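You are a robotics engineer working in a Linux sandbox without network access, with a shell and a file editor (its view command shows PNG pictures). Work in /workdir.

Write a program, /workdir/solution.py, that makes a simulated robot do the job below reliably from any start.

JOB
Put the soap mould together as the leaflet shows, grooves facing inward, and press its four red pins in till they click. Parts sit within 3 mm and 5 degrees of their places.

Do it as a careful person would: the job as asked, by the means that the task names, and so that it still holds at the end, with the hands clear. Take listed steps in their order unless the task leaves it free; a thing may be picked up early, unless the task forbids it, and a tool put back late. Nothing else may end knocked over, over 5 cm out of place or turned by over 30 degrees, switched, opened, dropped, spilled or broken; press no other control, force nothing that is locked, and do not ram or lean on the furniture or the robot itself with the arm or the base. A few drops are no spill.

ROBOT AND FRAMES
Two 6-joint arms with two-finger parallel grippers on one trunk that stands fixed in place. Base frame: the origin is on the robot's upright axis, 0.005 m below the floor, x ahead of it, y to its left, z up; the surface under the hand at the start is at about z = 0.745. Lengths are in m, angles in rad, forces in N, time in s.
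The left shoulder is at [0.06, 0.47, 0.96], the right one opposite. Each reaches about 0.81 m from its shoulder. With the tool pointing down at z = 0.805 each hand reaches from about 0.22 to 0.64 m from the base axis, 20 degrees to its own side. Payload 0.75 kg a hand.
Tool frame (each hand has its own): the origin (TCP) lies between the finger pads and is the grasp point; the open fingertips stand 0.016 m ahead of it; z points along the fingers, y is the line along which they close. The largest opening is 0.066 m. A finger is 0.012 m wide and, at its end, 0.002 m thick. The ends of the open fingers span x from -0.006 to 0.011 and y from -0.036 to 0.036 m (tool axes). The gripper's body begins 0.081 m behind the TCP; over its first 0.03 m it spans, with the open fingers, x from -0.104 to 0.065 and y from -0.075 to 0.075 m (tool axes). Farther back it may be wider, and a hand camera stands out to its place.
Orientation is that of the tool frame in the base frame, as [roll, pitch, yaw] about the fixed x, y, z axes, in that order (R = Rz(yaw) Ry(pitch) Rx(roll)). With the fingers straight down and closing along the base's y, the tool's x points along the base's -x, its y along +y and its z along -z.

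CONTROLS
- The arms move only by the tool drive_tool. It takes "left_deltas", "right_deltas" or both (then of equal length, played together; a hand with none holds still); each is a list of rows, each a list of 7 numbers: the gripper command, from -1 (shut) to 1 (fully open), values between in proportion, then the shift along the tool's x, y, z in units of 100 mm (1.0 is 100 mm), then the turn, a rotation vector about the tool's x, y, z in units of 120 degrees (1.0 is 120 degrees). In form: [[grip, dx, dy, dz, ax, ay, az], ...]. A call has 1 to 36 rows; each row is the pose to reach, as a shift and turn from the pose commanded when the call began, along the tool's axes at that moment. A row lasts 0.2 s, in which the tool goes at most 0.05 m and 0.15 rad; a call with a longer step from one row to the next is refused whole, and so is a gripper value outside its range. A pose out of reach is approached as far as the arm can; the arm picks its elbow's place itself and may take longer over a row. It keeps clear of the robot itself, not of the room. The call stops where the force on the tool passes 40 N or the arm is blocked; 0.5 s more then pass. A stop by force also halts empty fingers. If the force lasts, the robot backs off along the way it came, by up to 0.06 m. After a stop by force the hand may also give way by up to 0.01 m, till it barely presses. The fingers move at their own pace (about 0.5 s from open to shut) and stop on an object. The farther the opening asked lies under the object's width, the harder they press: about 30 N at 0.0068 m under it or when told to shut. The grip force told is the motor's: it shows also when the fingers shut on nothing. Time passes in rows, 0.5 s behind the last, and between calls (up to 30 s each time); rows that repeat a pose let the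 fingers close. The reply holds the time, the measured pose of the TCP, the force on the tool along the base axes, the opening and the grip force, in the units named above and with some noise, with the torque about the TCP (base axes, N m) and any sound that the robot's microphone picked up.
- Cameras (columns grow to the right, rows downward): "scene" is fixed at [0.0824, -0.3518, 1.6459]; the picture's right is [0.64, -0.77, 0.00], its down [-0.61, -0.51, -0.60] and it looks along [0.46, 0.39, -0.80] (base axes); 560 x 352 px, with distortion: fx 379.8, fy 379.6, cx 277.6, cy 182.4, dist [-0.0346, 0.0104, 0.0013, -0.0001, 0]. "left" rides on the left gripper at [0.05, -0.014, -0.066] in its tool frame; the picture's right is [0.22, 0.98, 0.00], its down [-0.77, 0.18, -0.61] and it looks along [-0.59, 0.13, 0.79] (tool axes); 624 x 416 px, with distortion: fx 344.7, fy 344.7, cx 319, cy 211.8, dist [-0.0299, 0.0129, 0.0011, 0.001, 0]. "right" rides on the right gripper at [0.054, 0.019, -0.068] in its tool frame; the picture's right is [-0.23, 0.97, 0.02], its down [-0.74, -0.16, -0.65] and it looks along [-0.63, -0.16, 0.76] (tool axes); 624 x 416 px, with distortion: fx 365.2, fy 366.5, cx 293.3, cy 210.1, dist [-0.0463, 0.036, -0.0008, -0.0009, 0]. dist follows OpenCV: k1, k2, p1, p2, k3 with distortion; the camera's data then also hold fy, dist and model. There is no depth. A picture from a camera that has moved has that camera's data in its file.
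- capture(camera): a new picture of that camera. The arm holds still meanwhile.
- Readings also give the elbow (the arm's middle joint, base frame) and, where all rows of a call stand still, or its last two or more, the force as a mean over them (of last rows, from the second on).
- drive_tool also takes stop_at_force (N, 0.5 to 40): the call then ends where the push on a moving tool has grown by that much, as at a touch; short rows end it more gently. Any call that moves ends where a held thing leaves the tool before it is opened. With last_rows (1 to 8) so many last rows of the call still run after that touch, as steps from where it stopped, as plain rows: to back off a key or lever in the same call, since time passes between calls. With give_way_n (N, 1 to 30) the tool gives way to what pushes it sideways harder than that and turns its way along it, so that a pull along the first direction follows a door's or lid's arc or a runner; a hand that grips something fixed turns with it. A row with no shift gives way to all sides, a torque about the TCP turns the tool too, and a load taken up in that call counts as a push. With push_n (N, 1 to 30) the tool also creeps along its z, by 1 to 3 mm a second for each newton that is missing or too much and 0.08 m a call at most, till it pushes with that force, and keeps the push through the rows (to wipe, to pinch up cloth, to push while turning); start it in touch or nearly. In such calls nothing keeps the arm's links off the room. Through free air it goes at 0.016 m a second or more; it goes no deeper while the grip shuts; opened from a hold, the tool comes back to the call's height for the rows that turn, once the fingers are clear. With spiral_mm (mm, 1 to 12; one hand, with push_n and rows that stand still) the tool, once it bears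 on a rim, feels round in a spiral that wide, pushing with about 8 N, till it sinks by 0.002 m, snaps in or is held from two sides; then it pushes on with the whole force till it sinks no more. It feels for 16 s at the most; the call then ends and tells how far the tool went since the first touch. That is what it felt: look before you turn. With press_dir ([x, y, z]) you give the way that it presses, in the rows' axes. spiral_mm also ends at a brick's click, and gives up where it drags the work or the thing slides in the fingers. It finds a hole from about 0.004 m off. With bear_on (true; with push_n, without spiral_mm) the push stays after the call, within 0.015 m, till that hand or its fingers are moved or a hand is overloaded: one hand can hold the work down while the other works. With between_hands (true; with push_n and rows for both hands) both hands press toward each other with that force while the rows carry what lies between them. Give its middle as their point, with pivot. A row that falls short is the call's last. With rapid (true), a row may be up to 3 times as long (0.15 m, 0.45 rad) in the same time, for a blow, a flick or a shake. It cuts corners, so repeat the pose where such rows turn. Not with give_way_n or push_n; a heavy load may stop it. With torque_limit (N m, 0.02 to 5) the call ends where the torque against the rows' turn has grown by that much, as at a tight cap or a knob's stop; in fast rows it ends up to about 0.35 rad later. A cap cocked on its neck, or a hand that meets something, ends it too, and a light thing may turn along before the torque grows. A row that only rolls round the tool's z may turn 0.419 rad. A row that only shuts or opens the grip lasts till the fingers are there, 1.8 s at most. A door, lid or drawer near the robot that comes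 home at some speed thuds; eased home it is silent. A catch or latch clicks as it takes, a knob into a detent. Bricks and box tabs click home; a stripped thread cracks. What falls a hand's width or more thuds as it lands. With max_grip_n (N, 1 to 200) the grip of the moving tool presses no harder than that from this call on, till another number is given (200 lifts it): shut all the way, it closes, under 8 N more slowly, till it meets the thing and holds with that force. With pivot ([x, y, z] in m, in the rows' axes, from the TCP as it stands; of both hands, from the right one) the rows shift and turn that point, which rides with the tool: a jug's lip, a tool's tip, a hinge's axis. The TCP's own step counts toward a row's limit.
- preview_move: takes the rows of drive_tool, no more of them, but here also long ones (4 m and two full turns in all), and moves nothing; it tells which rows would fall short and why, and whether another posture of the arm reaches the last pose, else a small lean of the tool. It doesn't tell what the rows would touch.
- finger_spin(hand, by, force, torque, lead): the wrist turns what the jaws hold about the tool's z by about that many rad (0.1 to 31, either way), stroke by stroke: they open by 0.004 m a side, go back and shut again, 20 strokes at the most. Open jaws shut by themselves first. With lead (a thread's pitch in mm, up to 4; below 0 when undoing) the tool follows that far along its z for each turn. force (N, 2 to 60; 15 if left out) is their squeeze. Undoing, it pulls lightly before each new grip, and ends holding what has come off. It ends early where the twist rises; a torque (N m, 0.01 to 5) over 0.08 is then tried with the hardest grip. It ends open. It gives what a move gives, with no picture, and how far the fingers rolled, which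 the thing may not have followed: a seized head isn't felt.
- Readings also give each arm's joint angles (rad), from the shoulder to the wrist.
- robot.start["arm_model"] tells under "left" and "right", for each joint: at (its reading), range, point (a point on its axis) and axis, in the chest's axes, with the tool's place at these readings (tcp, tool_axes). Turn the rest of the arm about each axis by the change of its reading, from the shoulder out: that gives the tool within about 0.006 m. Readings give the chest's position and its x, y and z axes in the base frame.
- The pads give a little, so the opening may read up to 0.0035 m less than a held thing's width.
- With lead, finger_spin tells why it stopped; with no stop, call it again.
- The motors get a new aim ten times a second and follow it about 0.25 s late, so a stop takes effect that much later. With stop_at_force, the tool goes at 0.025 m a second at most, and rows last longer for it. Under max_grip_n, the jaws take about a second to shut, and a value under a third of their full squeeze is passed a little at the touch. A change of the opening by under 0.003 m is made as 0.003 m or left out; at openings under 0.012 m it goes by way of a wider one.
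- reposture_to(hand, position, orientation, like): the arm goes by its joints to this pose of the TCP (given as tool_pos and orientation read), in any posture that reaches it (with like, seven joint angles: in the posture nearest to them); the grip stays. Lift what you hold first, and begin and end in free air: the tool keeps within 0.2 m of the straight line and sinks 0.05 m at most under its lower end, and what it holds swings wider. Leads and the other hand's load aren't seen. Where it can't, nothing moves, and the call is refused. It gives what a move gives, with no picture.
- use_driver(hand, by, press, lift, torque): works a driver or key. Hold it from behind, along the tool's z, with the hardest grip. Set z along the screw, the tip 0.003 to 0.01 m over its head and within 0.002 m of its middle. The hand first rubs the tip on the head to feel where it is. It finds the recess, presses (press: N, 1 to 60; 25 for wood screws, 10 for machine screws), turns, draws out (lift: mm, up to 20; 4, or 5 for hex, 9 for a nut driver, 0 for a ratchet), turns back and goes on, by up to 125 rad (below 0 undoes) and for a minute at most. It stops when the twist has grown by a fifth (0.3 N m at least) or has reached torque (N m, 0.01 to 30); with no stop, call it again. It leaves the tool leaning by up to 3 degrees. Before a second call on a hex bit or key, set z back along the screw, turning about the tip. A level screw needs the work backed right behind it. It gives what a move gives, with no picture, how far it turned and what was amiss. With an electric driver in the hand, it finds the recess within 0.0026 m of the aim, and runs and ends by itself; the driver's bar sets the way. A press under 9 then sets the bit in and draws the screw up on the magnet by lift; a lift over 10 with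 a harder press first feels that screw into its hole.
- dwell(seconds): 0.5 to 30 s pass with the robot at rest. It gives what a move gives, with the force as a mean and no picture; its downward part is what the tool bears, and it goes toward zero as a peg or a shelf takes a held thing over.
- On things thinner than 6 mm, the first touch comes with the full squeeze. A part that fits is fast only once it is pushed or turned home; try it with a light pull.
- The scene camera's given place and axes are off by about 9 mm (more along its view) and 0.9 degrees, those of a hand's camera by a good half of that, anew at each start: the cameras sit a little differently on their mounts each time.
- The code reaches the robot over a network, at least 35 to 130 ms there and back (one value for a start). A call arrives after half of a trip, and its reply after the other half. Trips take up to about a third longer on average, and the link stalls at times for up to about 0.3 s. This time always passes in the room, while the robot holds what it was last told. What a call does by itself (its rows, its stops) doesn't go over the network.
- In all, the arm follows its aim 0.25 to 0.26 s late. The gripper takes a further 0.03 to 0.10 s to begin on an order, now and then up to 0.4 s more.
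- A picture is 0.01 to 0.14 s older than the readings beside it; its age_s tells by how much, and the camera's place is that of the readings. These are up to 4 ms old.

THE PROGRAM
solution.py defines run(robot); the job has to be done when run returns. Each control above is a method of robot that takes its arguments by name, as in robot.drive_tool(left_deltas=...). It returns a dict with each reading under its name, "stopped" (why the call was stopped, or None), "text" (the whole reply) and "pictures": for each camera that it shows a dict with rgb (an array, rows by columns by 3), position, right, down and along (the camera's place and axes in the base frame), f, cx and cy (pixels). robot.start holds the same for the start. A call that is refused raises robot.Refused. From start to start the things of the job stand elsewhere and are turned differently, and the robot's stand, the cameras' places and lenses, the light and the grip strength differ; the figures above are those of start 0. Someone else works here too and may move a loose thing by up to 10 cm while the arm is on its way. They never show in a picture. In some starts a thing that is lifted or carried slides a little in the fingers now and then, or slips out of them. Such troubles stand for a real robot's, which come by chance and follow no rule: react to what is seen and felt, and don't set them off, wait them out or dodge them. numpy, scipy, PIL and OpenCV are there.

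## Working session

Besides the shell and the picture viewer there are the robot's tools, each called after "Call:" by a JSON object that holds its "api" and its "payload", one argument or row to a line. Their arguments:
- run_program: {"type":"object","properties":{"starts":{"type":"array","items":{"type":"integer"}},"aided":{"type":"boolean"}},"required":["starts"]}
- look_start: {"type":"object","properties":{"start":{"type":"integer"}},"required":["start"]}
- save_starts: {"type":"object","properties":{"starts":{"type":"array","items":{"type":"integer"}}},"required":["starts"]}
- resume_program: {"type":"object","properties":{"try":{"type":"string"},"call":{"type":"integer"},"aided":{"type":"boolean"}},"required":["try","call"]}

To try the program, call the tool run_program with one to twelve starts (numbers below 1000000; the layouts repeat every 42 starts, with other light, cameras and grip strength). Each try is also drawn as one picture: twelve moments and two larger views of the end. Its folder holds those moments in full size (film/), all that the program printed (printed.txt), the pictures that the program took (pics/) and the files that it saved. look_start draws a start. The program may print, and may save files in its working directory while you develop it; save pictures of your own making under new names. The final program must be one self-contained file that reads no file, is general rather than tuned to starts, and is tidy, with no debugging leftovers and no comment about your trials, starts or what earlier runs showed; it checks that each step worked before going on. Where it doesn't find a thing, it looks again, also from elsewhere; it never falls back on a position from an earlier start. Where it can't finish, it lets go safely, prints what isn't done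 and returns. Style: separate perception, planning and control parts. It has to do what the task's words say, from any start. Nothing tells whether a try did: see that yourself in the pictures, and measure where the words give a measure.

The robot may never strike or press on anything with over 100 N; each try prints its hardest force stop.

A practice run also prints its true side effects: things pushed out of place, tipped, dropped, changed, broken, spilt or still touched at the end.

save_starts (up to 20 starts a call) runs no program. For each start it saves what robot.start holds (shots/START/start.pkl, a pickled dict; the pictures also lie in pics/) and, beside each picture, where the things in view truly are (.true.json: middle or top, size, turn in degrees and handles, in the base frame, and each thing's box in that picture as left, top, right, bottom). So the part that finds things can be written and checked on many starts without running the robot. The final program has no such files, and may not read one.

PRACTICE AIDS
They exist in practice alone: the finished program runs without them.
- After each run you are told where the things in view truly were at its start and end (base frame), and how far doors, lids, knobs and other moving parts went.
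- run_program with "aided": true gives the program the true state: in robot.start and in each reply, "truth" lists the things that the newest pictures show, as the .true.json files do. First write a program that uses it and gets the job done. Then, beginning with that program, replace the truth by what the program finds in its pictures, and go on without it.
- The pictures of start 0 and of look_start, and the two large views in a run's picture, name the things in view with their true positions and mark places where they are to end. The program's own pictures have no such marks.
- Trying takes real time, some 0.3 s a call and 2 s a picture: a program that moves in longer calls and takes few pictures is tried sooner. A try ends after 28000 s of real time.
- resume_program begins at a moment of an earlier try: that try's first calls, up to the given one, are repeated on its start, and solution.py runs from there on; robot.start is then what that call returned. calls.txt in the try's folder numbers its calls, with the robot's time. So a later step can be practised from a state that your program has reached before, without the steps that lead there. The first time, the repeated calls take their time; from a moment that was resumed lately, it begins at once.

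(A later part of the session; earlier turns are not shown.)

```bash
cd /workdir && cat src/f_tracking.py src/b_robot.py && cat dev/harness.py
```

```text
# ==================================================================================================
# Perception: keeping track of the loose parts, the mould and the hands' loads
# ==================================================================================================

POOR, GOOD = 0.3, 0.45  # qualities of a fit


def hold_basis(tool, part):
    """Turns twists about the fingertips, along the tool's axes, into twists of a held part."""
    axes, lever = tool[:3, :3], part.pose[:3, 3] - apply(tool, [0, 0, 0.01])
    return np.block([[axes, np.cross(axes.T, lever).T], [np.zeros((3, 3)), axes]])


def hold_spread(tool, part, looseness=1.0):
    """How unsure a held part's pose is: mostly along the pads, and a little by the arm's readings."""
    basis = hold_basis(tool, part) * looseness * [0.003, 0.0005, 0.003, 0.02, 0.06, 0.012]
    return basis @ basis.T + spread(0.3 * MM, 0.0015)


def pad_twists(tool, part, along, deep, pitch):
    """Twists of a part between the pads: all combinations of some steps along x and z and round y."""
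    return grid(along, [0], deep, [0], pitch, [0]) @ hold_basis(tool, part).T


def slide_along(views, bench, part, covariance):
    """Moves a bar to where it fits best along its length, which its long edges alone don't tell."""
    pose, finds = part.pose, []
    twists = np.outer(span(0.009, 0.001), np.r_[pose[:3, 0], 0, 0, 0])
    for slide in span(0.045, 0.015):
        part.pose = pose @ shift(slide)
        finds.append((try_pose(views, [part], bench.parts, covariance, twists) - abs(slide), part.pose))
    part.pose = max(finds, key=lambda find: find[0])[1]
    note("  slide", np.array([q for q, _ in finds]) * 100, length(part.pose[:3, 3] - pose[:3, 3]) / MM)  #DBG


def find_load(views, bench, arm, carried=False):
    """Searches for how the load lies between the fingers, first near where it was, then widely."""
    part, tool = arm.load, arm.tool()

    def attempt(x, z, pitch):
        part.pose = tool @ shift(x, 0, z + 0.01) @ turn("y", pitch) @ shift(z=-0.01) @ arm.hold
        twists = pad_twists(tool, part, span(0.007, 0.001), span(0.007, 0.001), span(0.09, 0.01))
        return try_pose(views, [part], bench.parts, hold_spread(tool, part), twists), part.pose

    quality, pose = attempt(0, 0, 0)
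    first = quality  #DBG
    slips = grid(span(0.024, 0.012), (0, 0.012, -0.012), span(0.48, 0.16))
    for slip in slips[np.argsort(length(slips * [1, 1, 0.06]))[1:]]:
        if quality > GOOD:
            break
        found = attempt(*slip)
        if found[0] > quality + 0.06:
            quality, pose = found
    note(" load", first, quality, offset(inverse(tool) @ pose @ inverse(arm.hold), np.eye(4)) * 1e3, arm.opening / MM)  #DBG
    if quality > POOR:
        part.pose = pose
        if carried and part.kind != "pin":
            slide_along(views, bench, part, hold_spread(tool, part))
        arm.hold = inverse(tool) @ part.pose
    part.pose = tool @ arm.hold
    return quality > POOR


def follow(views, bench, parts, reach=0.008):
    """Looks for some resting parts near where they were; leaves them there if the fit is poor."""
    before = parts[0].pose
    twists = sliding_twists(before, span(reach, reach / 6), span(reach, reach / 8), span(6 * reach, reach))
    quality = try_pose(views, parts, bench.parts, part_spread(parts[0]), twists)
    note("  follow", parts[0].kind, len(parts), quality, offset(parts[0].pose, before) * 1e3)  #DBG
    if quality < POOR:
        move_together(parts, before)
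    return quality > POOR


def belied(views, bench, parts):
    """Whether some parts should show well in the views, but don't."""
    found, expected = Fit(trace_all(views, parts, bench.parts, 4), None).evidence(width=2.0)
    return expected > 40 and found < POOR * expected


def track_part(views, bench, part):
    """Fits a loose part and its neighbours anew; tells whether it is still about where it was."""
    others, before = [other for other in bench.loose if other is not part], part.middle
    for holder in others:
        if holder.kind == "holder" and part.gap_to(holder) < -0.002:
            follow(views, bench, [part] + [other for other in others if other.gap_to(holder) < -0.002])
    for other in others:
        if part.gap_to(other) < 0.04:
            follow(views, bench, [other], 0.003)
    found = follow(views, bench, [part])
    if found and part.kind != "pin":
        slide_along(views, bench, part, part_spread(part))
    keep("part", views, part, bench.parts)  #DBG
    return found and length(part.middle - before) < 0.02


def find_mould(views, bench):
    """Finds the mould anew, wherever it may have been moved; tells whether that worked."""
    mould, rough, finds = bench.mould, find_base(views, bench.table), []
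    for pose in [bench.base.pose] + ([rough.pose] if rough else []):
        move_together(mould, pose)
        twists = sliding_twists(pose, span(0.016, 0.002), span(0.016, 0.002), span(0.07, 0.01))
        finds.append((try_pose(views, mould, bench.parts, flat_spread(0.004, 0.02), twists), bench.base.pose))
    quality, pose = max(finds, key=lambda find: find[0])
    move_together(mould, pose)
    note("mould", quality, pose[:3, 3] / MM, yaw_of(pose) / DEG)  #DBG
    return quality > POOR


def track_mould(views, bench, arm=None):
    """Fits the mould as a whole, then part by part together with an arm's load."""
    mould, pinned = bench.mould, sum(part.kind == "pin" for part in bench.mould) > 1
    before = bench.base.pose  #DBG
    for part in mould[1:]:
        if pinned and part.checked:
            part.pose = bench.seat_pose(part.kind, part.seat)
    if belied(views, bench, mould) and not follow(views, bench, mould):
        raise Setback("the mould is not where it was")
    fit(views, bench.parts, [(mould, flat_spread(0.4 * MM, 0.002))])
    groups = [([arm.load], hold_spread(arm.tool(), arm.load, 0.3))] if arm else []
    for part in mould[1:]:
        if part.checked and not pinned and belied(views, bench, [part]):
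            follow(views, bench, [part])
        play = flat_spread(0.15 * MM, 0.0015) if pinned else flat_spread(0.3 * MM, 0.003)
        groups.append(([part], play if part.checked else spread(0.001, 0.01)))
    result = fit(views, bench.parts, groups, [bench.base])
    note("  mould", result.quality(*mould), offset(bench.base.pose, before)[[0, 1, 5]] * 1e3, *[bench.misses(p)[:2, :2] / MM for p in mould if "wall" in p.kind])  #DBG
    if arm:
        arm.hold = inverse(arm.tool()) @ arm.load.pose
    return result
# ==================================================================================================
# Models: the arms and hands
# ==================================================================================================

SHOULDER = {"left": (0.06, 0.47, 0.96), "right": (0.06, -0.47, 0.96)}
UPPER_ARM, ELBOW_CRANK, FOREARM, WRIST_TO_TCP = 0.30585, 0.19595, 0.3, 0.1998
JOINT_LOW = np.array([-1.9, -1.0, 0.48, -2.4, 0.28, -2.97])  # well off the ends and singularities
JOINT_HIGH = np.array([1.9, 1.2, 2.6, 2.4, 2.12, 2.97])
REST = np.array([0, -0.4, 2.15, 0, 1.3, 0])  # a posture out of the way
PLATFORM = np.array([[-1, -1, 0], [0.16, 1, 0.84]])  # the box that carries the shoulders
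FINGERTIP = 0.016  # ahead of the TCP
FULL_OPENING, EMPTY_OPENING = 0.066, 0.0009

# Expected size of the errors that calibration finds: joint zeros, shoulder mount, camera mount.
ERROR_SPREAD = np.array([0.012] * 3 + [0.035] * 3 + [0.005, 0.005, 0.002, 0.004, 0.004]
                        + [0.005] * 3 + [0.005] * 3)

# Cross-sections of a finger: z, half width, inner face, outer face (from the edge of the opening).
FINGER = np.array([[16, 6, 0, 2.2], [0, 12, 1.2, 7.5], [-20, 20, 2.8, 14], [-42, 29, 4.5, 21],
                   [-55, 28, 5.5, 25], [-62, 20, 5.5, 25], [-73, 20, 5.5, 25]]) * MM
FINGER_BALLS = np.array([[0, 2, 10, 8], [0, 4, -1, 12], [0, 7, -15, 17], [-10, 11, -34, 18],
                         [10, 11, -34, 18], [0, 14, -58, 26]]) * MM
# Balls (x, y, z, radius) round the gripper's rail, its motor, the wrist and the spare camera.
HAND_BALLS = np.array(
    [[x, y, -85, 19] for x in (-14, 12) for y in (-62, -37, -12, 12, 37, 62)]
    + [[-14, 0, -116, 32], [0, 0, -155, 42], [0, 0, -200, 40], [-55, 0, -125, 18]]
    + [[x, y, z, 17] for x, z in ((-103, -112), (-82, -121)) for y in (-11, 11)]) * MM


def link_frames(joints):
    """The frames of the six joints and of the TCP, from the shoulder."""
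    q = np.moveaxis(np.asarray(joints), -1, 0)
    steps = (turn("z", q[0]), turn("y", q[1] + ELBOW_CRANK),
             shift(z=UPPER_ARM) @ turn("y", q[2] - ELBOW_CRANK), shift(z=FOREARM) @ turn("z", q[3]),
             turn("y", q[4]), turn("z", q[5]), shift(z=WRIST_TO_TCP))
    return list(itertools.accumulate(steps, np.matmul))


def solve_joints(tcp):
    """Elbow-up joint angles for TCP poses from the shoulder; the arm is straight where too short."""
    wrist = tcp[..., :3, 3] - WRIST_TO_TCP * tcp[..., :3, 2]
    x, y, z = np.moveaxis(wrist, -1, 0)
    cosine = (x * x + y * y + z * z - UPPER_ARM ** 2 - FOREARM ** 2) / (2 * UPPER_ARM * FOREARM)
    waist, bend = np.arctan2(y, x), np.arccos(np.clip(cosine, -1, 1))
    lean = (np.arctan2(np.hypot(x, y), z)
            - np.arctan2(FOREARM * np.sin(bend), UPPER_ARM + FOREARM * np.cos(bend)))
    rest = turn("y", -lean - bend) @ turn("z", -waist) @ tcp
    return np.stack([waist, lean - ELBOW_CRANK, bend + ELBOW_CRANK,
                     np.arctan2(rest[..., 1, 2], rest[..., 0, 2]),
                     np.arccos(np.clip(rest[..., 2, 2], -1, 1)),
                     np.arctan2(rest[..., 2, 1], -rest[..., 2, 0])], -1)


def joint_margin(joints):
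    """How far the tightest joint lies inside its working range."""
    return np.minimum(joints - JOINT_LOW, JOINT_HIGH - joints).min(-1)


def finger_points(opening, heights):
    """Points on the edges of the two fingers (2 x n x 3) at these heights along the tool's z."""
    half, inner, outer = (np.interp(-heights, -FINGER[:, 0], FINGER[:, k]) for k in (1, 2, 3))
    points = np.concatenate([np.c_[x, y + opening / 2, heights]
                             for x in (-half, half) for y in (inner, outer)])
    return np.array([points, points * [1, -1, 1]])


class Arm:
    """What is known of one arm: its calibration and its present posture."""

    def __init__(self, side, eye, picture):
        self.side, self.nominal_eye = side, eye
        self.picture = picture  # any one from its camera, for the lens's data
        self.joints = np.zeros(6)
        self.opening = FULL_OPENING
        self.load, self.hold = None, np.eye(4)  # the part in the hand, and its pose from the TCP
        self.set_errors(np.zeros(len(ERROR_SPREAD)))

    def set_errors(self, errors):
        self.errors = errors
        self.mount = nudge(shift(*SHOULDER[self.side]), np.r_[errors[6:11], 0])
        self.eye = nudge(self.nominal_eye, errors[11:])

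    def tool(self, joints=None):
        """Where the TCP truly is at these joint readings."""
        joints = self.joints if joints is None else joints
        return self.mount @ link_frames(joints + self.errors[:6])[-1]

    def camera(self, joints=None):
        return self.tool(joints) @ self.eye

    def solve(self, tool):
        return solve_joints(inverse(self.mount) @ tool) - self.errors[:6]

    def jacobian(self, point):
        """The twist (6 x 6, about a point) that each joint gives in the present posture."""
        links = self.mount @ np.array(link_frames(self.joints + self.errors[:6])[:6])
        axes = links[range(6), :3, [2, 1, 1, 2, 1, 2]]
        return np.c_[np.cross(axes, point - links[:, :3, 3]), axes].T

    def hand_balls(self, opening):
        """Balls (x, y, z, radius) round the hand, in the tool's frame; the fingers' come first."""
        fingers = FINGER_BALLS + [0, opening / 2, 0, 0]
        camera = np.r_[apply(self.eye, [0, 0, -0.012]), 0.016]
        return np.vstack([fingers, fingers * [1, -1, 1, 1], camera, HAND_BALLS])

    def clears(self, part, grasps):
        """For which grasps, given in the part's frame, the hand's body stays off the part."""
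        body = self.hand_balls(0)[2 * len(FINGER_BALLS):]
        return (part.distance(apply(part.pose @ grasps, body[:, :3])) - body[:, 3]).min(1) > 0.004

    def balls(self, joints=None, opening=None, loaded=False):
        """Centres and radii of coarse balls round the whole arm, in one posture or in many."""
        joints = self.joints if joints is None else joints
        hand = self.hand_balls(self.opening if opening is None else opening)
        if loaded and self.load:
            load = self.load.balls()
            hand = np.r_[hand, np.c_[apply(self.hold, load[:, :3]), load[:, 3]]]
        links = link_frames(joints + self.errors[:6])
        forearm = np.outer(np.linspace(0, 0.85 * FOREARM, 7), [0, 0, 1])
        centres = np.concatenate([apply(self.mount @ links[-1], hand[:, :3]),
                                  apply(self.mount @ links[2], forearm)], -2)
        return centres, np.r_[hand[:, 3], [0.045] * len(forearm)]
import numpy as np,cv2,pickle,os,sys,time,json,glob,traceback,io
G=None;LOG=None;STATE={'call':0,'time':0,'truth':None}
def fmt(x):
    if isinstance(x,(float,np.floating)):return f'{x:.3f}'
    if isinstance(x,np.ndarray):return '['+' '.join(f'{v:.1f}' for v in x.ravel())+']'
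    return str(x)
def note(*a):
    s=f"{STATE['call']:4d} {STATE['time']:6.1f} "+' '.join(fmt(x) for x in a)
    if LOG:LOG.write(s+'\n');LOG.flush()
    else:print(s)
def draw(view,parts,scene=None,zoom=1,mask=False):
    im=cv2.resize(view.rgb[:,:,::-1],None,fx=zoom,fy=zoom,interpolation=cv2.INTER_CUBIC).copy()
    for t in G['trace_all']([view],parts,scene or parts,3):
        w=t.match(1.)[1]
        for p,a,b in zip(t.origin,w,t.weight):
            if b>0:cv2.circle(im,(int((p[0]+.5)*zoom*16-8),int((p[1]+.5)*zoom*16-8)),14,(0,255,0) if a>.3*b else(255,0,255),-1,16,4)
    if mask:cv2.drawContours(im,[c*zoom for c in cv2.findContours(view.hidden,cv2.RETR_LIST,1)[0]],-1,(0,255,255))
    return im
class P(pickle.Pickler):
    def persistent_id(s,o):
        if isinstance(o,Recorder):return 'robot'
        if isinstance(o,type) and o.__module__==G['__name__'] and G.get(o.__name__) is o:return o.__name__
class U(pickle.Unpickler):
    def persistent_load(s,n):return STATE.get('robot') if n=='robot' else G[n]
def dump(o,f):
    with open(f,'wb') as h:P(h).dump(o)
def undump(f):return U(open(f,'rb')).load()
def checkpoint(job,name):
    if LOG:note('CHECKPOINT',name);dump(job,f"ck_{STATE['call']:04d}_{name.replace(' ','_')}.pkl")
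def keep(name,*o):
    if LOG:dump(o,f"k_{STATE['call']:04d}_{name.replace(' ','_')}.pkl")
class Recorder:
    def __init__(s,robot):s.robot=robot;s.start=robot.start;s.Refused=robot.Refused;s.f=open('rec.pkl','wb');s.put('start',{},robot.start)
    def put(s,n,kw,r):
        r=dict(r);r['pictures']={c:{k:v for k,v in p.items() if k!='rgb'} for c,p in r.get('pictures',{}).items()}
        pickle.dump((STATE['call'],n,kw,r),s.f);s.f.flush()
    def __getattr__(s,n):
        def call(**kw):
            try:r=getattr(s.robot,n)(**kw)
            except Exception as e:note('REFUSED',e);raise
            STATE['call']+=1;STATE['time']=r.get('time',STATE['time']);STATE['truth']=r.get('truth');s.put(n,kw,r)
            if n!='capture':
                ex=[l for l in r['text'].split('\n') if not l.startswith(('time','left_','right_','chest')) and 'joints allow' not in l]
                if ex or r['stopped']:note('TEXT',r['stopped'],ex)
            return r
        return call
def main(robot,g,run,resume=None,action=None):
    global G,LOG
    G=g;LOG=open('notes.txt','w');t=time.process_time();t0=time.time()
    if resume:STATE['call']=int(os.path.basename(resume).split('_')[1])
    R=STATE['robot']=Recorder(robot)
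    try:
        if resume:
            note('RESUME',resume);job=undump(resume)
            if action:exec(compile(open(action).read(),action,'exec'),G);G['act'](job)
            else:job.work()
        elif action:exec(compile(open(action).read(),action,'exec'),G);G['act'](G['Job'](R))
        else:run(R)
    except Exception:note('CRASH',traceback.format_exc());print(traceback.format_exc()[-600:])
    finally:note('END cpu',time.process_time()-t,'real',time.time()-t0)
def records(d):
    f=open(d+'/rec.pkl','rb');out=[]
    try:
        while 1:out.append(pickle.load(f))
    except EOFError:return out
def gdesc(part,g):
    P=g.poses;tip=P[:3,3]+.016*P[:3,2]
    if part.kind=='pin':return f"h{tip[2]*1e3:.0f} a{np.degrees(np.arccos(-P[2,2])):.0f}{'u' if P[2,0]>0 else 'd'}"
    return f"x{tip[0]*1e3:.0f} z{tip[2]*1e3:.0f} t{np.degrees(np.arctan2(-P[0,2],-P[2,2])):.0f}{'u' if P[2,0]>0 else 'd'}"+(' flat' if abs(P[2,1])>.5 else '')
def rdesc(r):return f"{r.cost:.1f} "+(f"{r.part.kind}>{r.index} "+' > '.join(a.side[0].upper()+' '+gdesc(r.part,g) for a,g in r.holds) if r.part else '')
```

```bash
cd /workdir && cat src/h_routes.py
```

```text
# ==================================================================================================
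# Planning: grasps, and the route of a part from the table to its seat
# ==================================================================================================

HOVER = 0.06  # how far over a grasp or a seat the straight moves begin
HAND_OVER_COST = 4.0
LEANS = np.array([0, 4, 7, 10, 13]) * DEG  # a long wall let go at such a lean settles upright
FINGER_LEVELS = np.array([16, 12, 8, 4, 0, -5, -10, -16, -23, -32, -42, -52]) * MM


@dataclass
class Grasps:
    """Ways to hold a part: the TCP's poses in the part's frame, the widths gripped, and costs."""
    poses: np.ndarray
    widths: np.ndarray
    costs: np.ndarray

    def __getitem__(self, index):
        return Grasps(self.poses[index], self.widths[index], self.costs[index])

    def best(self, extra_costs, count):
        """A varied choice of those that are cheapest with these costs added."""
        costs, chosen = self.costs + extra_costs, []
        marks, crowding = apply(self.poses, [[0, 0, 0], [0.05, 0, -0.1]]).reshape(-1, 6), 0
        while len(chosen) < count and np.isfinite((costs + crowding).min()):
            chosen.append(np.argmin(costs + crowding))
            crowding = np.maximum(crowding, 6 - length(marks - marks[chosen[-1]]) / 0.011)
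            crowding[chosen] = np.inf
        return Grasps(self.poses, self.widths, costs)[np.array(chosen, int)]


def bar_grasps(part):
    """Grasps over any long edge or face of a wall or divider, tilted along its length."""
    size_x, size_y, size_z = part.size
    places, tilts = span(size_x / 2 - 0.032, 0.014), np.array([-41, -35, -27, -15, 0, 15, 27, 35, 41])
    across = grid(places, tilts, (0, 180), [0], (0.021, 0.014), [size_y], [size_z])
    below = grid(span(0.04, 0.04), (-50, -25, 0, 25, 50), (0, 180), [180], [0.015], [size_y], [size_z])
    flat = grid(span(0.04, 0.04), (-20, 0, 20), (0, 180), (-90, 90), [min(size_y, 0.011)], [size_z], [size_y])
    place, tilt, flip, roll, depth, width, height = np.vstack([across, below, flat]).T
    poses = (shift(place, 0, size_z / 2) @ turn("x", roll * DEG) @ shift(z=height / 2 - depth)
             @ turn("y", np.pi + tilt * DEG) @ turn("z", flip * DEG) @ shift(z=-FINGERTIP))
    lever = 0.055 if "wall" in part.kind else 0.06
    return Grasps(poses, width, (place / lever) ** 2 + (tilt / 50) ** 2 + 0.7 * (depth < 0.02))


def pin_grasps(part):
    """Grasps on the head, which serve to set the pin, and on the shaft, which serve to pass it on."""
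    heights = np.array([PIN_LENGTH - HEAD_LENGTH / 2, 32, 22]) * MM * part.scale
    height, tilt, flip, roll = grid(heights, (0, 25, 40, 48, 54, 60, 72, 85, 100, 115, 130), (0, 180),
                                    (0, 90, 180, 270)).T
    head = height == heights[0]
    poses = (shift(z=height) @ turn("z", roll * DEG) @ turn("y", np.pi + tilt * DEG) @ turn("z", flip * DEG)
             @ shift(z=np.where(head, 0.005, 0.0035) - FINGERTIP))
    return Grasps(poses, 2 * np.where(head, HEAD_RADIUS, PIN_RADIUS) * MM * part.scale, 1.0 * ~head)


def grasps_of(part):
    return pin_grasps(part) if part.kind == "pin" else bar_grasps(part)


def shortage(value, enough, least):
    """A cost that grows to 1 as a value falls from enough to the least that will do."""
    return np.where(value < least, np.inf, (np.maximum(enough - value, 0) / (enough - least)) ** 2)


def reach_costs(arm, tools, margin):
    """Costs of the postures for these tool poses and for hovering over them."""
    costs = [shortage(joint_margin(arm.solve(shift(z=z) @ tools)), 0.35, margin) for z in (0, HOVER + 0.03)]
    return 1.5 * np.maximum(*costs)


def body_costs(bench, arm, tools, least):
    centres, radii = arm.balls(arm.solve(tools))
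    body = slice(2 * len(FINGER_BALLS), None)
    return shortage(bench.clearance(centres[:, body], radii[body]), 0.022, least)


def lowest_tip(tools, openings):
    """The height of the lowest corner of the fingertips."""
    _, half_width, _, thickness = FINGER[0]
    up = tools[..., 2, :]
    return (up[..., 3] + FINGERTIP * up[..., 2] - half_width * np.abs(up[..., 0])
            - (openings / 2 + thickness) * np.abs(up[..., 1]))


def finger_room(bench, tools, openings, ignore, levels=FINGER_LEVELS):
    """How far the fingers stay from the things near them as they come straight down to these poses."""
    points = finger_points(0, levels).reshape(-1, 3)
    outward = np.outer(np.repeat([0.5, -0.5], len(points) // 2), [0, 1, 0])
    points = apply(tools, points + openings[:, None, None] * outward)
    points = np.concatenate([points + [0, 0, z] for z in (0, 0.008, 0.02, 0.035)], 1)
    return bench.clearance(points, 0, ignore, table=False)


def pick_variants(part):
    """The poses, from where a part rests, into which the closing fingers may tip it; and their costs."""
    if part.kind == "pin":
        leans = np.array([0, -15, 15, -28, 28, -40, 40]) * DEG
        return turn("z", np.arctan2(part.pose[2, 1], part.pose[2, 0]) + leans), 4 * np.abs(leans)
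    leans = np.array([0, -8, 8, -15, 15, -22, 22] if "wall" in part.kind else [0]) * DEG
    pivot = shift(z=part.size[2] / 2) @ shift(*0.008 * part.pose[2, :3])
    return pivot @ turn("x", leans) @ inverse(pivot), 2 * (leans != 0) + (leans / (8 * DEG)) ** 2


def pick_openings(bench, part, tools, widths):
    """For each grasp, the opening that best clears the part and its neighbours, and a cost."""
    margins, costs = np.array([0.007, 0.005, 0.0035, 0.0025]), []
    widths = widths + 0.012 * np.abs(tools[:, 2, 1]) * (part.kind != "pin")
    for margin in margins:
        tips = finger_room(bench, tools, widths + 2 * margin, [part], FINGER_LEVELS[:1])
        flanks = finger_room(bench, tools, widths + 2 * margin, [part])
        costs.append(3 * shortage(margin, 0.007, 0.002) + 4 * shortage(tips, 0.006, 0)
                     + 6 * shortage(flanks, 0.004, -0.009))
    return widths + 2 * margins[np.argmin(costs, 0)], np.min(costs, 0)


def pick_costs(bench, arm, part, grasps):
    """Costs (variants x grasps) of picking a part up; a variant is tried only where it may be better."""
    variants, extras = pick_variants(part)
    table = np.full((len(variants), len(grasps.poses)), np.inf)
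    for k, (variant, extra) in enumerate(zip(variants, extras)):
        tools = part.pose @ variant @ grasps.poses
        costs = extra + reach_costs(arm, tools, 0.1) + shortage(-np.abs(tools[:, 2, 1]), -0.1, -0.75)
        costs += 3 * shortage(lowest_tip(tools, grasps.widths + 0.008) - bench.table, 0.001, -0.0045)
        if (left := costs < table.min(0)).any():
            costs[left] += body_costs(bench, arm, tools[left], 0.005)
        if (left := costs < table.min(0)).any():
            table[k, left] = costs[left] + pick_openings(bench, part, tools[left], grasps.widths[left])[1]
    return table


def seat_variants(part):
    """The poses, from its seat, in which a part may be let go; and their costs."""
    if part.kind == "long wall":
        edge = shift(y=part.size[1] / 2)
        off_liner = shift(y=-(0.3 + LINER[2] * np.tan(LEANS)) * MM)
        return off_liner @ edge @ turn("x", -LEANS) @ inverse(edge), (LEANS > 0) + (LEANS / (8 * DEG)) ** 2
    steps = {"short wall": 1, "pin": 24}.get(part.kind, 2)
    return turn("z", np.arange(steps) * 2 * np.pi / steps), np.zeros(steps)


def place_costs(bench, arm, part, index, grasps, margin=0.1):
    """Costs (variants x grasps) of setting a part into a seat."""
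    variants, extra = seat_variants(part)
    proud = shift(z=0.006 * (part.kind == "pin"))
    tools = ((proud @ bench.seat_pose(part.kind, index) @ variants)[:, None] @ grasps.poses).reshape(-1, 4, 4)
    costs = np.where(tools[:, 2, 2] < -0.35, np.repeat(extra, len(grasps.poses)) + 1 + tools[:, 2, 2], np.inf)
    if (left := np.isfinite(costs)).any():
        costs[left] += reach_costs(arm, tools[left], margin)
    if (left := np.isfinite(costs)).any():
        costs[left] += body_costs(bench, arm, tools[left], 0.06 * margin)
    if (left := np.isfinite(costs)).any():
        openings = np.tile(grasps.widths, len(variants))[left] + 0.012
        costs[left] += shortage(finger_room(bench, tools[left], openings, [part]), 0.008, 0.035 * margin)
    return costs.reshape(len(variants), -1)


def meeting_poses(bench, part):
    """Poses between the arms at which a part may change hands."""
    angles = grid(np.arange(0, 360, 30), (-90, -45, 0, 45, 90), np.arange(0, 360, 45)) * DEG
    angles = angles[(np.abs(angles[:, 1]) < 1) | (angles[:, 2] == 0)]
    attitudes = turn("z", angles[:, 0]) @ turn("y", angles[:, 1]) @ turn("x", angles[:, 2])
    places = shift(*grid([0.38], (-0.07, 0.07), [bench.table + 0.17]).T)
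    return (places[:, None] @ attitudes @ shift(z=-part.size[2] / 2)).reshape(-1, 4, 4)


def meeting_costs(bench, arm, grasps, poses):
    """Costs (grasps x poses) of holding a part at meeting poses, and of drawing back from them."""
    tools = poses @ grasps.poses[:, None]
    costs = np.where(tools[..., 2, 2] < 0.15, 1 + tools[..., 2, 2], np.inf)
    for back in (0, HOVER):
        left = np.isfinite(costs)
        costs[left] += shortage(joint_margin(arm.solve(tools[left] @ shift(z=-back))), 0.5, 0.2)
    hand, left = arm.hand_balls(0.04), np.isfinite(costs)
    lowest = (apply(tools[left], hand[:, :3])[..., 2] - hand[:, 3]).min(1)
    costs[left] += shortage(lowest - bench.table, 0.12, 0.06)
    return costs


def hand_over_costs(bench, part, giver, given, taken):
    """Costs (given x taken grasps) of passing a part to the other hand."""
    poses, hands, ease = meeting_poses(bench, part), [], []
    for arm, grasps in ((giver, given), (bench.other(giver), taken)):
        balls = np.array([arm.hand_balls(width + 0.014) for width in grasps.widths])
        hands.append((apply(grasps.poses, balls[..., :3]), balls[0, :, 3]))
        ease.append(meeting_costs(bench, arm, grasps, poses))
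    gaps = np.array([gap_between((centres, hands[0][1]), hands[1]) for centres in hands[0][0]])
    best = np.array([(row + ease[1]).min(1) for row in ease[0]])
    return HAND_OVER_COST + 2 * shortage(gaps, 0.03, 0.008) + 0.3 * best


@dataclass
class Route:
    """The hands and grasps by which a part goes to a seat."""
    cost: float
    part: Part = None
    index: int = None
    holds: tuple = ()  # (arm, grasp) in turn


def plan_route(bench, part, index, most_hand_overs, bound=np.inf):
    """The cheapest route from where the part is, on the table or in a hand, if any is under the bound."""
    grasps, sources, sinks, best = grasps_of(part), {}, {}, Route(bound)
    grasps.costs += 2 * bench.whim(len(grasps.costs))
    holder = next((arm for arm in bench.arms if arm.load is part), None)
    for arm in bench.arms:
        own = grasps[arm.clears(part, grasps.poses)]
        placing = place_costs(bench, arm, part, index, own).min(0)
        sinks[arm] = own.best(placing, 50)
        if arm is holder:
            own = Grasps(inverse(arm.hold)[None], np.array([arm.opening + 0.002]), np.zeros(1))
            picking, placing = 0, place_costs(bench, arm, part, index, own, margin=0.03).min(0)
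        else:
            picking = np.inf if holder else pick_costs(bench, arm, part, own).min(0)
        sources[arm], direct = own.best(picking, 50), own.best(picking + placing, 1)
        if direct.costs.size and direct.costs[0] < best.cost:
            best = Route(direct.costs[0], part, index, [(arm, direct[0])])
    for count, arm in itertools.product(range(1, most_hand_overs + 1), bench.arms):
        hands = [arm, bench.other(arm), arm][:count + 1]
        first, last = sources[arm], sinks[hands[-1]]
        if first.costs.min(initial=np.inf) + last.costs.min(initial=np.inf) + count * HAND_OVER_COST >= best.cost:
            continue
        between = [grasps[hands[1].clears(part, grasps.poses)].best(0, 100)] if count == 2 else []
        stages, costs, chains = [first, *between, last], first.costs, [[k] for k in range(len(first.costs))]
        for giver, given, taken in zip(hands, stages, stages[1:]):
            table = costs[:, None] + hand_over_costs(bench, part, giver, given, taken) + taken.costs
            costs, chains = table.min(0), [chains[j] + [k] for k, j in enumerate(table.argmin(0))]
        if costs.min() < best.cost:
            holds = [(hand, stage[k]) for hand, stage, k in zip(hands, stages, chains[costs.argmin()])]
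            best = Route(costs.min(), part, index, holds)
    return best


def plan_meeting(bench, giver, grasp):
    """The pose at which the giver is to hold its load out for the other hand to take it by a grasp."""
    taker, poses = bench.other(giver), meeting_poses(bench, giver.load)
    held = Grasps(inverse(giver.hold)[None], None, None)
    costs = meeting_costs(bench, giver, held, poses)[0] + meeting_costs(bench, taker, grasp[None], poses)[0]
    giving, taking = giver.solve(poses @ held.poses), taker.solve(poses @ grasp.poses)
    costs += 0.15 * (travel(giver.joints, giving) + travel(taker.joints, taking)) + 0.5 * (1 - poses[:, 2, 2])
    for k in np.argsort(costs)[:np.isfinite(costs).sum()]:
        balls = giver.balls(giving[k]), taker.balls(taking[k], grasp.widths + 0.014)
        free = min(bench.clearance(*giver.balls(giving[k], loaded=True)), bench.clearance(*balls[1]))
        if gap_between(*balls) > 0.004 and free > ELBOW_ROOM:
            return poses[k]
    raise Setback("the hands find no place to meet")


def plan_put_down(bench, arm):
    """The tool's pose at which its load rests on a free part of the table."""
    part, sign = arm.load, np.sign(arm.mount[1, 3])
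    if part.kind == "pin":
        attitudes = turn("y", np.pi / 2 - PIN_SLOPE) @ turn("z", np.arange(0, 360, 45) * DEG)
    else:
        attitudes = turn("x", np.arange(0, 360, 90) * DEG)
    balls = part.balls()
    lowest = (apply(attitudes, balls[:, :3])[..., 2] - balls[:, 3]).min(1)
    x, y, yaw = grid(np.arange(0.26, 0.68, 0.05), sign * np.arange(0.05, 0.6, 0.05), np.arange(0, 360, 30)).T
    poses = ((shift(x, y, bench.table) @ turn("z", yaw * DEG))[:, None] @ shift(z=-lowest) @ attitudes).reshape(-1, 4, 4)
    tools = poses @ inverse(arm.hold)
    costs = np.where(tools[:, 2, 2] < -0.35, 3 * tools[:, 2, 2] + reach_costs(arm, tools, 0.1), np.inf)
    if (left := np.isfinite(costs)).any():
        gaps = bench.clearance(apply(poses[left], balls[:, :3]), balls[:, 3], table=False)
        insets = np.array([min(map(bench.inset, marks)) for marks in apply(poses[left], part.marks)])
        costs[left] += 4 * shortage(gaps, 0.06, 0.02) + 4 * shortage(insets, 0.1, 0.04)
    if (left := np.isfinite(costs)).any():
        costs[left] += body_costs(bench, arm, tools[left], 0.002)
    if not np.isfinite(costs.min()):
        raise Setback(f"there is no place to put the {part.kind} down")
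    return tools[costs.argmin()]


# ==================================================================================================
# Planning: drawing the base a few centimetres nearer where its far side is hard to reach
# ==================================================================================================

DRAW_COST = 3.0
DRAW_LIMIT = 0.04  # how far the base's middle may end from where it stood
FRICTION_RADIUS = 0.15  # the distance from the base's middle at which the table's friction acts


def far_side_cost(bench):
    wall = Part("long wall", np.eye(4), bench.base.scale)
    grasps = grasps_of(wall)
    usable = [(arm, grasps[arm.clears(wall, grasps.poses)]) for arm in bench.arms]
    return min((place_costs(bench, arm, wall, 0, own) + own.costs).min() for arm, own in usable)


def drawn(base, hook, distance):
    """The base's pose after a point on it has been drawn some way toward the robot."""
    lever = np.array([-hook[1], hook[0]]) / FRICTION_RADIUS
    slide = np.linalg.solve(np.eye(2) + np.outer(lever, lever), [0, -distance])
    return base.pose @ shift(*slide) @ turn("z", lever @ slide / FRICTION_RADIUS)


def plan_hook(bench, arm, hook):
    """The tool's pose, and its cost, with the shut fingertips on the board just behind the liner."""
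    azimuth, tilt, roll = grid(np.arange(-90, 91, 15), np.arange(15, 60, 5), np.arange(0, 360, 15)).T * DEG
    tools = turn("z", azimuth) @ turn("y", np.pi - tilt) @ turn("z", roll) @ shift(z=-FINGERTIP)
    tools = shift(*apply(bench.base.pose, hook + [0, 0.014, 0])) @ shift(z=-lowest_tip(tools, 0)) @ tools
    costs = reach_costs(arm, tools, 0.1) + body_costs(bench, arm, tools, 0.008)
    costs += 8 * (tools[:, :3, 2] @ bench.base.pose[:3, 1]) ** 2
    return tools[costs.argmin()], costs.min()


def plan_draw(bench, home):
    """The arm, its pose, the point on the liner's far edge and the distance to draw it; or None."""
    base, pose = bench.base, bench.base.pose
    best, least = None, far_side_cost(bench)
    gaps = np.array([part.gap_to(base) for part in bench.loose])
    note("far side", least)  #DBG
    for along in span(0.09, 0.03) if least > DRAW_COST else ():
        hook = np.array([along, LINER[1] / 2 * MM, BOARD[2] * MM]) * base.scale
        tool, strain, arm = min(((*plan_hook(bench, arm, hook), arm) for arm in bench.arms), key=lambda plan: plan[1])
        for distance in np.arange(0.012, 0.06, 0.007):
            base.pose = drawn(base, hook, distance)
            stray = offset(base.pose, home)
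            if length(stray[:2]) < DRAW_LIMIT and abs(stray[5]) < 20 * DEG:
                crowding = np.minimum(gaps, 0.012) - [part.gap_to(base) for part in bench.loose]
                cost = DRAW_COST + 0.2 * strain + far_side_cost(bench) + (crowding.max(initial=0) / 0.008) ** 2
                if cost < least:
                    best, least = (arm, tool, hook, distance), cost
            base.pose = pose
    note("draw", least, *((best[0].side, best[1][:3, 2], best[2] / MM, best[3] / MM) if best else ()))  #DBG
    return best
```

```bash
cd /workdir && cat src/g_planning.py && grep -n "^def \|^class \|    def " src/a_geometry.py src/d_vision.py src/e_finding.py && cat tools/sub.py && cat dev/a.py && ls runs | tail -20
```

```text
# ==================================================================================================
# Planning: ways through free air, and places to look from
# ==================================================================================================

ELBOW_ROOM = 0.025  # kept from everything in free air
JOINT_PACE = np.array([1.6, 1.6, 1.3, 1.0, 1.0, 1.0])  # relative time that a radian takes


def travel(start, goal):
    return length((goal - start) * JOINT_PACE)


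def gap_between(first, second):
    """The gap between two sets of balls, or between each pair of many."""
    (a, a_radii), (b, b_radii) = first, second
    squares = (a * a).sum(-1)[..., :, None] + (b * b).sum(-1)[..., None, :] - 2 * a @ b.swapaxes(-1, -2)
    return (np.sqrt(np.abs(squares)) - a_radii[:, None] - b_radii).min((-1, -2))


def room(bench, arm, joints):
    """The free room round an arm and its load in each of these postures."""
    balls = arm.balls(joints, loaded=True)
    aloft = (balls[0][..., 2] - balls[1]).min(-1) - bench.table - WALL_HEIGHT * MM  # over things unknown
    apart = gap_between(balls, bench.other(arm).balls(loaded=True))
    return np.minimum.reduce([bench.clearance(*balls), aloft, apart])


def joint_path(corners, step):
    legs = [np.linspace(a, b, int(travel(a, b) / step) + 2)[1:] for a, b in zip(corners, corners[1:])]
    return np.vstack([corners[0], *legs])


def plan_transit(bench, arm, goal):
    """Postures by way of which the arm gets to the goal without touching anything, or None."""
    start, lift = arm.joints, np.array([0, -1, 0, 0, 0, 0])
    ends, vias = room(bench, arm, np.array([start, goal])), [[]]
    for amount in (0.08, 0.16, 0.3, 0.5):
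        first, last = start + amount * lift, goal + amount * lift
        vias += [[first], [last], [(first + last) / 2], [first, last]]
        for waist in (start[0], goal[0], 0):
            vias.append([first, np.r_[waist, REST[1:3], (start + goal)[3:] / 2], last])
    scatter = np.random.default_rng(0).normal(size=(40, 6)) * [0.3, 0.3, 0.3, 0.6, 0.4, 0.6]
    vias += [[start + 0.1 * lift, (start + goal) / 2 + 0.3 * lift + s, goal + 0.1 * lift] for s in scatter]
    first, last = arm.solve(arm.tool(np.array([start, goal])) @ shift(z=-0.07))
    vias += [[first], [last], [first, last]] + [[first, REST + 1.5 * s, last] for s in scatter]
    ways = [np.array([start, *(np.clip(q, JOINT_LOW, JOINT_HIGH) for q in via), goal]) for via in vias]
    for way in sorted(ways, key=lambda way: travel(way[:-1], way[1:]).sum()):
        path = joint_path(way, 0.06)
        needed = np.minimum(ends[0] + 0.03 * travel(start, path), ends[1] + 0.03 * travel(path, goal))
        if (room(bench, arm, path) > np.minimum(needed, ELBOW_ROOM) - 0.003).all():
            return way
    return None


def viewpoints(arm, target, distances, slants):
    """Postures from which the camera has the target in the part of its picture that is free."""
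    bearings = [(distance, slant, azimuth) for distance in distances for slant in np.multiply(slants, DEG)
                for azimuth in np.linspace(0, 2 * np.pi, int(24 * np.sin(slant)) + 1, endpoint=False)]
    distance, slant, azimuth = np.array(bearings).T[..., None]
    cameras = (shift(*target) @ turn("z", azimuth) @ turn("y", slant + np.pi) @ shift(z=-distance)
               @ turn("z", np.arange(0, 360, 20) * DEG) @ turn("x", -0.25))
    joints = arm.solve(cameras.reshape(-1, 4, 4) @ inverse(arm.eye))
    return joints[joint_margin(joints) > 0.1]


def first_free(bench, arm, postures, others=()):
    """The first of these postures that has room, also when the other arm takes some other postures."""
    other, blocked = bench.other(arm), []
    for batch in np.array_split(postures, len(postures) // 40 + 1):
        x, y, _ = arm.tool(batch)[:, :3, 3].T
        free = (room(bench, arm, batch) > 1.2 * ELBOW_ROOM) & (x < 0.72) & (np.abs(y) < 0.6)
        for joints in others:
            free &= gap_between(arm.balls(batch), other.balls(joints, loaded=True)) > ELBOW_ROOM
        for posture in batch[free]:
            if all(travel(posture, each) > 0.8 for each in blocked):
                if not other.load or plan_transit(bench, arm, posture) is not None:
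                    return posture
                blocked.append(posture)
    raise Setback(f"the {arm.side} hand finds no place to look from")


def plan_look(bench, arm, target, distance, earlier=()):
    """A handy posture to look down on a target, from another direction than the earlier views."""
    postures = viewpoints(arm, target, (distance, 1.3 * distance), (0, 12, 24, 36, 48))
    sight = arm.camera(postures)[:, :3, 3] - target
    cost = 0.3 * travel(arm.joints, postures) - 3 * unit(sight)[:, 2] + 2 * length(sight) / distance
    for view in earlier:
        cost += 4 * np.maximum(0.55 - length(unit(sight) - unit(view.pose[:3, 3] - target)), 0)
    return first_free(bench, arm, postures[np.argsort(cost + 2 * bench.whim(len(cost)))])


def levers(points, pivot):
    """How each point moves (3 x 6) with a twist about the pivot."""
    return np.array([np.c_[np.eye(3), np.cross(point - pivot, np.eye(3))] for point in points])


def plan_watch(bench, arm, others):
    """A posture from which to measure best where the other hand's load is.

    The other arm will take the given postures; the first of them is the one that matters most.
    """
    holder, lens = bench.other(arm), View(arm.picture, [arm], arm)
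    part = Part(holder.load.kind, holder.tool(others[0]) @ holder.hold, holder.load.scale)
    rows = part.shape.outline(np.array([1.0, 0, 1]))
    rows = rows[np.linspace(0, len(rows) - 1, 36).astype(int)]
    points, tangents = apply(part.pose, rows[:, :3] * part.scale), rows[:, 3:6] @ part.pose[:3, :3].T
    postures = viewpoints(arm, part.middle, (0.15, 0.19, 0.24, 0.3, 0.38), (15, 30, 42, 54, 64, 73))
    cameras = arm.camera(postures)
    local, rays = apply(inverse(cameras), points), cameras[:, None, :3, 3] - points
    pixels, directions, distances = lens.pixels(local), unit(rays), length(rays)
    shows = np.all([lens.shows(pixels + step) for step in grid((-12, 12), (-12, 12))], 0)
    for centre, radius in zip(*holder.balls(others[0])):
        along = np.clip((directions * (centre - points)).sum(-1), 0, distances)
        shows &= length(points + along[..., None] * directions - centre) > radius
    for k, point in enumerate(points):
        shows[:, k] &= cast_rays(point, directions[:, k], bench.resting)[0] > distances[:, k]
    normals = np.cross(tangents, directions) * (shows / (0.002 * distances))[..., None]
    slopes = np.einsum("nka,kai->nki", normals, levers(points, part.pose[:3, 3]))
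    prior = hold_spread(holder.tool(others[0]), part)
    covariance = np.linalg.inv(slopes.swapaxes(1, 2) @ slopes + np.linalg.inv(prior))
    marks = levers(apply(part.pose, part.marks[:-1]), part.pose[:3, 3]) * [[1], [1], [0.6]]
    variance = np.einsum("mai,nij,maj->nm", marks, covariance, marks, optimize=True)
    edge_on = np.maximum(0.5 - np.abs(directions.mean(1) @ part.pose[:3, 1]), 0) * (part.kind != "pin")
    cost = np.sqrt(variance.max(1)) / MM + 0.025 * travel(arm.joints, postures) + edge_on - 0.4 * shows.mean(1)
    posture = first_free(bench, arm, postures[np.argsort(cost + 2 * bench.whim(len(cost)))], others)
    k = np.argmin(length(postures - posture)); note(" watcher", np.sqrt(variance[k].max()) / MM, shows[k].mean(), rays[k].mean(0) @ part.pose[:3, :3] / MM)  #DBG
    return posture


def plan_calibration(bench, arm, count):
    """Postures that show the base and together tell most about the arm's errors, in a handy order."""
    middle = bench.base.middle
    postures = viewpoints(arm, middle, (0.2, 0.27, 0.36), (0, 15, 30, 45))
    centres, radii = arm.balls(postures)
    safe = (centres[..., 2] - radii).min(1) > bench.table + 0.11
    safe &= (apply(inverse(bench.base.pose), centres)[..., 1] + radii).max(1) < 0.1
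    postures = postures[safe & (np.abs(postures[:, 3]) < 1.6)]
    postures = postures[room(bench, arm, postures) > 0.05]
    errors, cameras = arm.errors, arm.camera(postures)
    changed = [motion @ cameras for motion in (*shift(*0.03 * np.eye(3)), turn("z", 0.03))]
    changed.append(frame(cameras[:, :3, :3], middle + 1.03 * (cameras[:, :3, 3] - middle)))
    for change in np.diag(ERROR_SPREAD):
        arm.set_errors(errors + change)
        changed.append(arm.camera(postures))
    arm.set_errors(errors)
    slopes = [offset(poses, cameras) / np.repeat(CAMERA_SLACK, 3) for poses in changed]
    gains = np.einsum("ink,jnk,n->nij", slopes, slopes, 0.25 / length(cameras[:, :3, 3] - middle))
    known, chosen = np.eye(len(slopes)), []
    for _ in range(count):
        worth = np.linalg.slogdet(known + gains)[1]
        worth[chosen] = -np.inf
        chosen.append(worth.argmax())
        known += gains[chosen[-1]]
    chosen.sort(key=lambda k: postures[k, 5])
    trip = [postures[chosen.pop(0)]]
    while chosen:
        trip.append(postures[chosen.pop(travel(trip[-1], postures[chosen]).argmin())])
    return trip
src/a_geometry.py:22:class Setback(Exception):
src/a_geometry.py:30:def frame(rotation=np.eye(3), position=(0, 0, 0)):
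src/a_geometry.py:37:def shift(x=0.0, y=0.0, z=0.0):
src/a_geometry.py:41:def turn(axis, angle):
src/a_geometry.py:49:def inverse(pose):
src/a_geometry.py:54:def apply(pose, points):
src/a_geometry.py:62:def nudge(pose, twist):
src/a_geometry.py:69:def offset(pose, origin):
src/a_geometry.py:75:def length(vectors):
src/a_geometry.py:79:def unit(vectors):
src/a_geometry.py:83:def grid(*axes):
src/a_geometry.py:88:def span(reach, step):
src/a_geometry.py:94:def yaw_of(pose):
src/a_geometry.py:98:def box_distance(points, low, high):
src/a_geometry.py:106:def box_entry(origin, rays, low, high):
src/d_vision.py:21:def tone(rgb):
src/d_vision.py:28:def spread(position, angle):
src/d_vision.py:33:def flat_spread(position, yaw, height=0.05 * MM, tilt=1e-4):
src/d_vision.py:38:def camera_pose(picture):
src/d_vision.py:43:class View:
src/d_vision.py:46:    def __init__(self, picture, arms, arm=None):
src/d_vision.py:56:    def joints(self):
src/d_vision.py:59:    def reckon(self):
src/d_vision.py:68:    def hide(self, arm, joints, opening):
src/d_vision.py:86:    def pixels(self, local):
src/d_vision.py:97:    def project(self, points):
src/d_vision.py:101:    def shows(self, pixels):
src/d_vision.py:107:    def colours(self, pixels):
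src/d_vision.py:111:    def likeness(self, material):
src/d_vision.py:120:def cast_rays(eye, rays, parts):
src/d_vision.py:140:class Trace:
src/d_vision.py:143:    def __init__(self, view, part, scene, radius):
src/d_vision.py:169:    def find_edges(self, along, expected, mirroring):
src/d_vision.py:189:    def match(self, width):
src/d_vision.py:202:    def slopes(self, pivot):
src/d_vision.py:207:def trace_all(views, parts, scene, radius):
src/d_vision.py:213:class Fit:
src/d_vision.py:218:    def evidence(self, *parts, width=1.0):
src/d_vision.py:223:    def quality(self, *parts):
src/d_vision.py:228:def fit(views, scene, groups=(), fixed=(), passes=FINE, slack=CAMERA_SLACK):
src/d_vision.py:265:def move_together(parts, pose):
src/d_vision.py:273:def best_twist(views, parts, scene, twists, pivot, radius, blur=2):
src/e_finding.py:8:class TopView:
src/e_finding.py:11:    def __init__(self, height, step, area=WORKSPACE):
src/e_finding.py:16:    def layers(self, views, image_of):
src/e_finding.py:22:    def blend(self, views, image_of, doubt=1e-3):
src/e_finding.py:29:    def likeness(self, views, material):
src/e_finding.py:32:    def on_table(self, bench):
src/e_finding.py:37:    def vacant(self, bench):
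src/e_finding.py:42:    def scan(self, layer, template, yaws, count=1, spacing=0.01):
src/e_finding.py:52:            def mean(size_x, size_y, x=0.0, y=0.0):
src/e_finding.py:72:def find_base(views, table):
src/e_finding.py:76:    def template(mean):
src/e_finding.py:93:def sight_base(view, base, reach):
src/e_finding.py:109:def adjust_arms(arms, base, sightings):
src/e_finding.py:117:    def misfits(values):
src/e_finding.py:136:def calibrate(arms, base, views):
src/e_finding.py:153:def find_outline(views, table):
src/e_finding.py:162:def find_leaflet(views, bench):
src/e_finding.py:164:    def template(mean):
src/e_finding.py:175:def closest_views(views, part, count):
src/e_finding.py:183:def try_pose(views, parts, scene, covariance, twists=None):
src/e_finding.py:194:def sliding_twists(pose, along, across, yaw):
src/e_finding.py:201:def keep_best(guesses, known, count, least):
src/e_finding.py:214:def find_bars(views, bench, kind, count, floor=0.0, rolls=(0,)):
src/e_finding.py:222:    def template(mean):
src/e_finding.py:245:def part_spread(part):
src/e_finding.py:253:def find_heads(views, bench, heights, count):
src/e_finding.py:267:def guess_pins(views, bench, head, slopes):
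src/e_finding.py:279:def find_pins(views, bench, count):
src/e_finding.py:291:def edge_mark(views, part, scene=()):
src/e_finding.py:297:def place_holder(views, bench):
src/e_finding.py:309:def lacking(bench, kind):
src/e_finding.py:313:def find_stock(views, bench):
import glob
def sub(f,a,b):
    f=glob.glob('/workdir/src/'+f+'*')[0] if '/' not in f else f
    s=open(f).read();assert s.count(a)==1,(f,s.count(a),a);open(f,'w').write(s.replace(a,b))
def between(f,a,b,new):
    f=glob.glob('/workdir/src/'+f+'*')[0] if '/' not in f else f
    s=open(f).read();i=s.index(a);j=s.index(b,i+1) if b else len(s);open(f,'w').write(s[:i]+new+s[j:])
def act(job):
    d,b=job.driver,job.bench;arm=b.arms[0];part=arm.load
    d.command[arm]=d.command[arm]-SAG
    top=shift(z=0.04)@part.pose;rng=np.random.default_rng(0);marks=part.marks
    tol=np.array([[0.5,0.4,1.5]]*2+[[2,1.2,9]])*MM;res=[]
    for k in range(16):
        goal=nudge(top,np.r_[rng.normal(size=2)*.002,0,0,0,rng.normal()*.01+(k//8)*1.5])
        d.glide(arm,shift(z=.012)@goal@inverse(arm.hold));e0=(apply(part.pose,marks)-apply(shift(z=.012)@goal,marks))[:2]@goal[:3,:3]/MM
        d.glide(arm,shift(z=.003)@goal@inverse(arm.hold));c=harness.STATE['call'];e1=(apply(part.pose,marks)-apply(shift(z=.003)@goal,marks))[:2]@goal[:3,:3]/MM
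        ok=d.settle(arm,goal,marks,tol,arm.hold,10);n=harness.STATE['call']-c
        g=shift(z=-.004)@goal;p=apply(part.pose,marks)
        d.trim(arm,p,apply(g,marks)-p,g[:3,:3].T/tol[...,None],False)
        note('RES',e0,e1,ok,n,(apply(part.pose,marks)-apply(g,marks))[:2]@goal[:3,:3]/MM)
011_start5
011_start6
011_start7
011_start9
012_start0
012_start12
012_start7
013_start1
013_start3
014_start1
014_start10
014_start11
014_start12
014_start2
014_start7
015_start2
016_start2
017_start2
018_start2
019_start2
```

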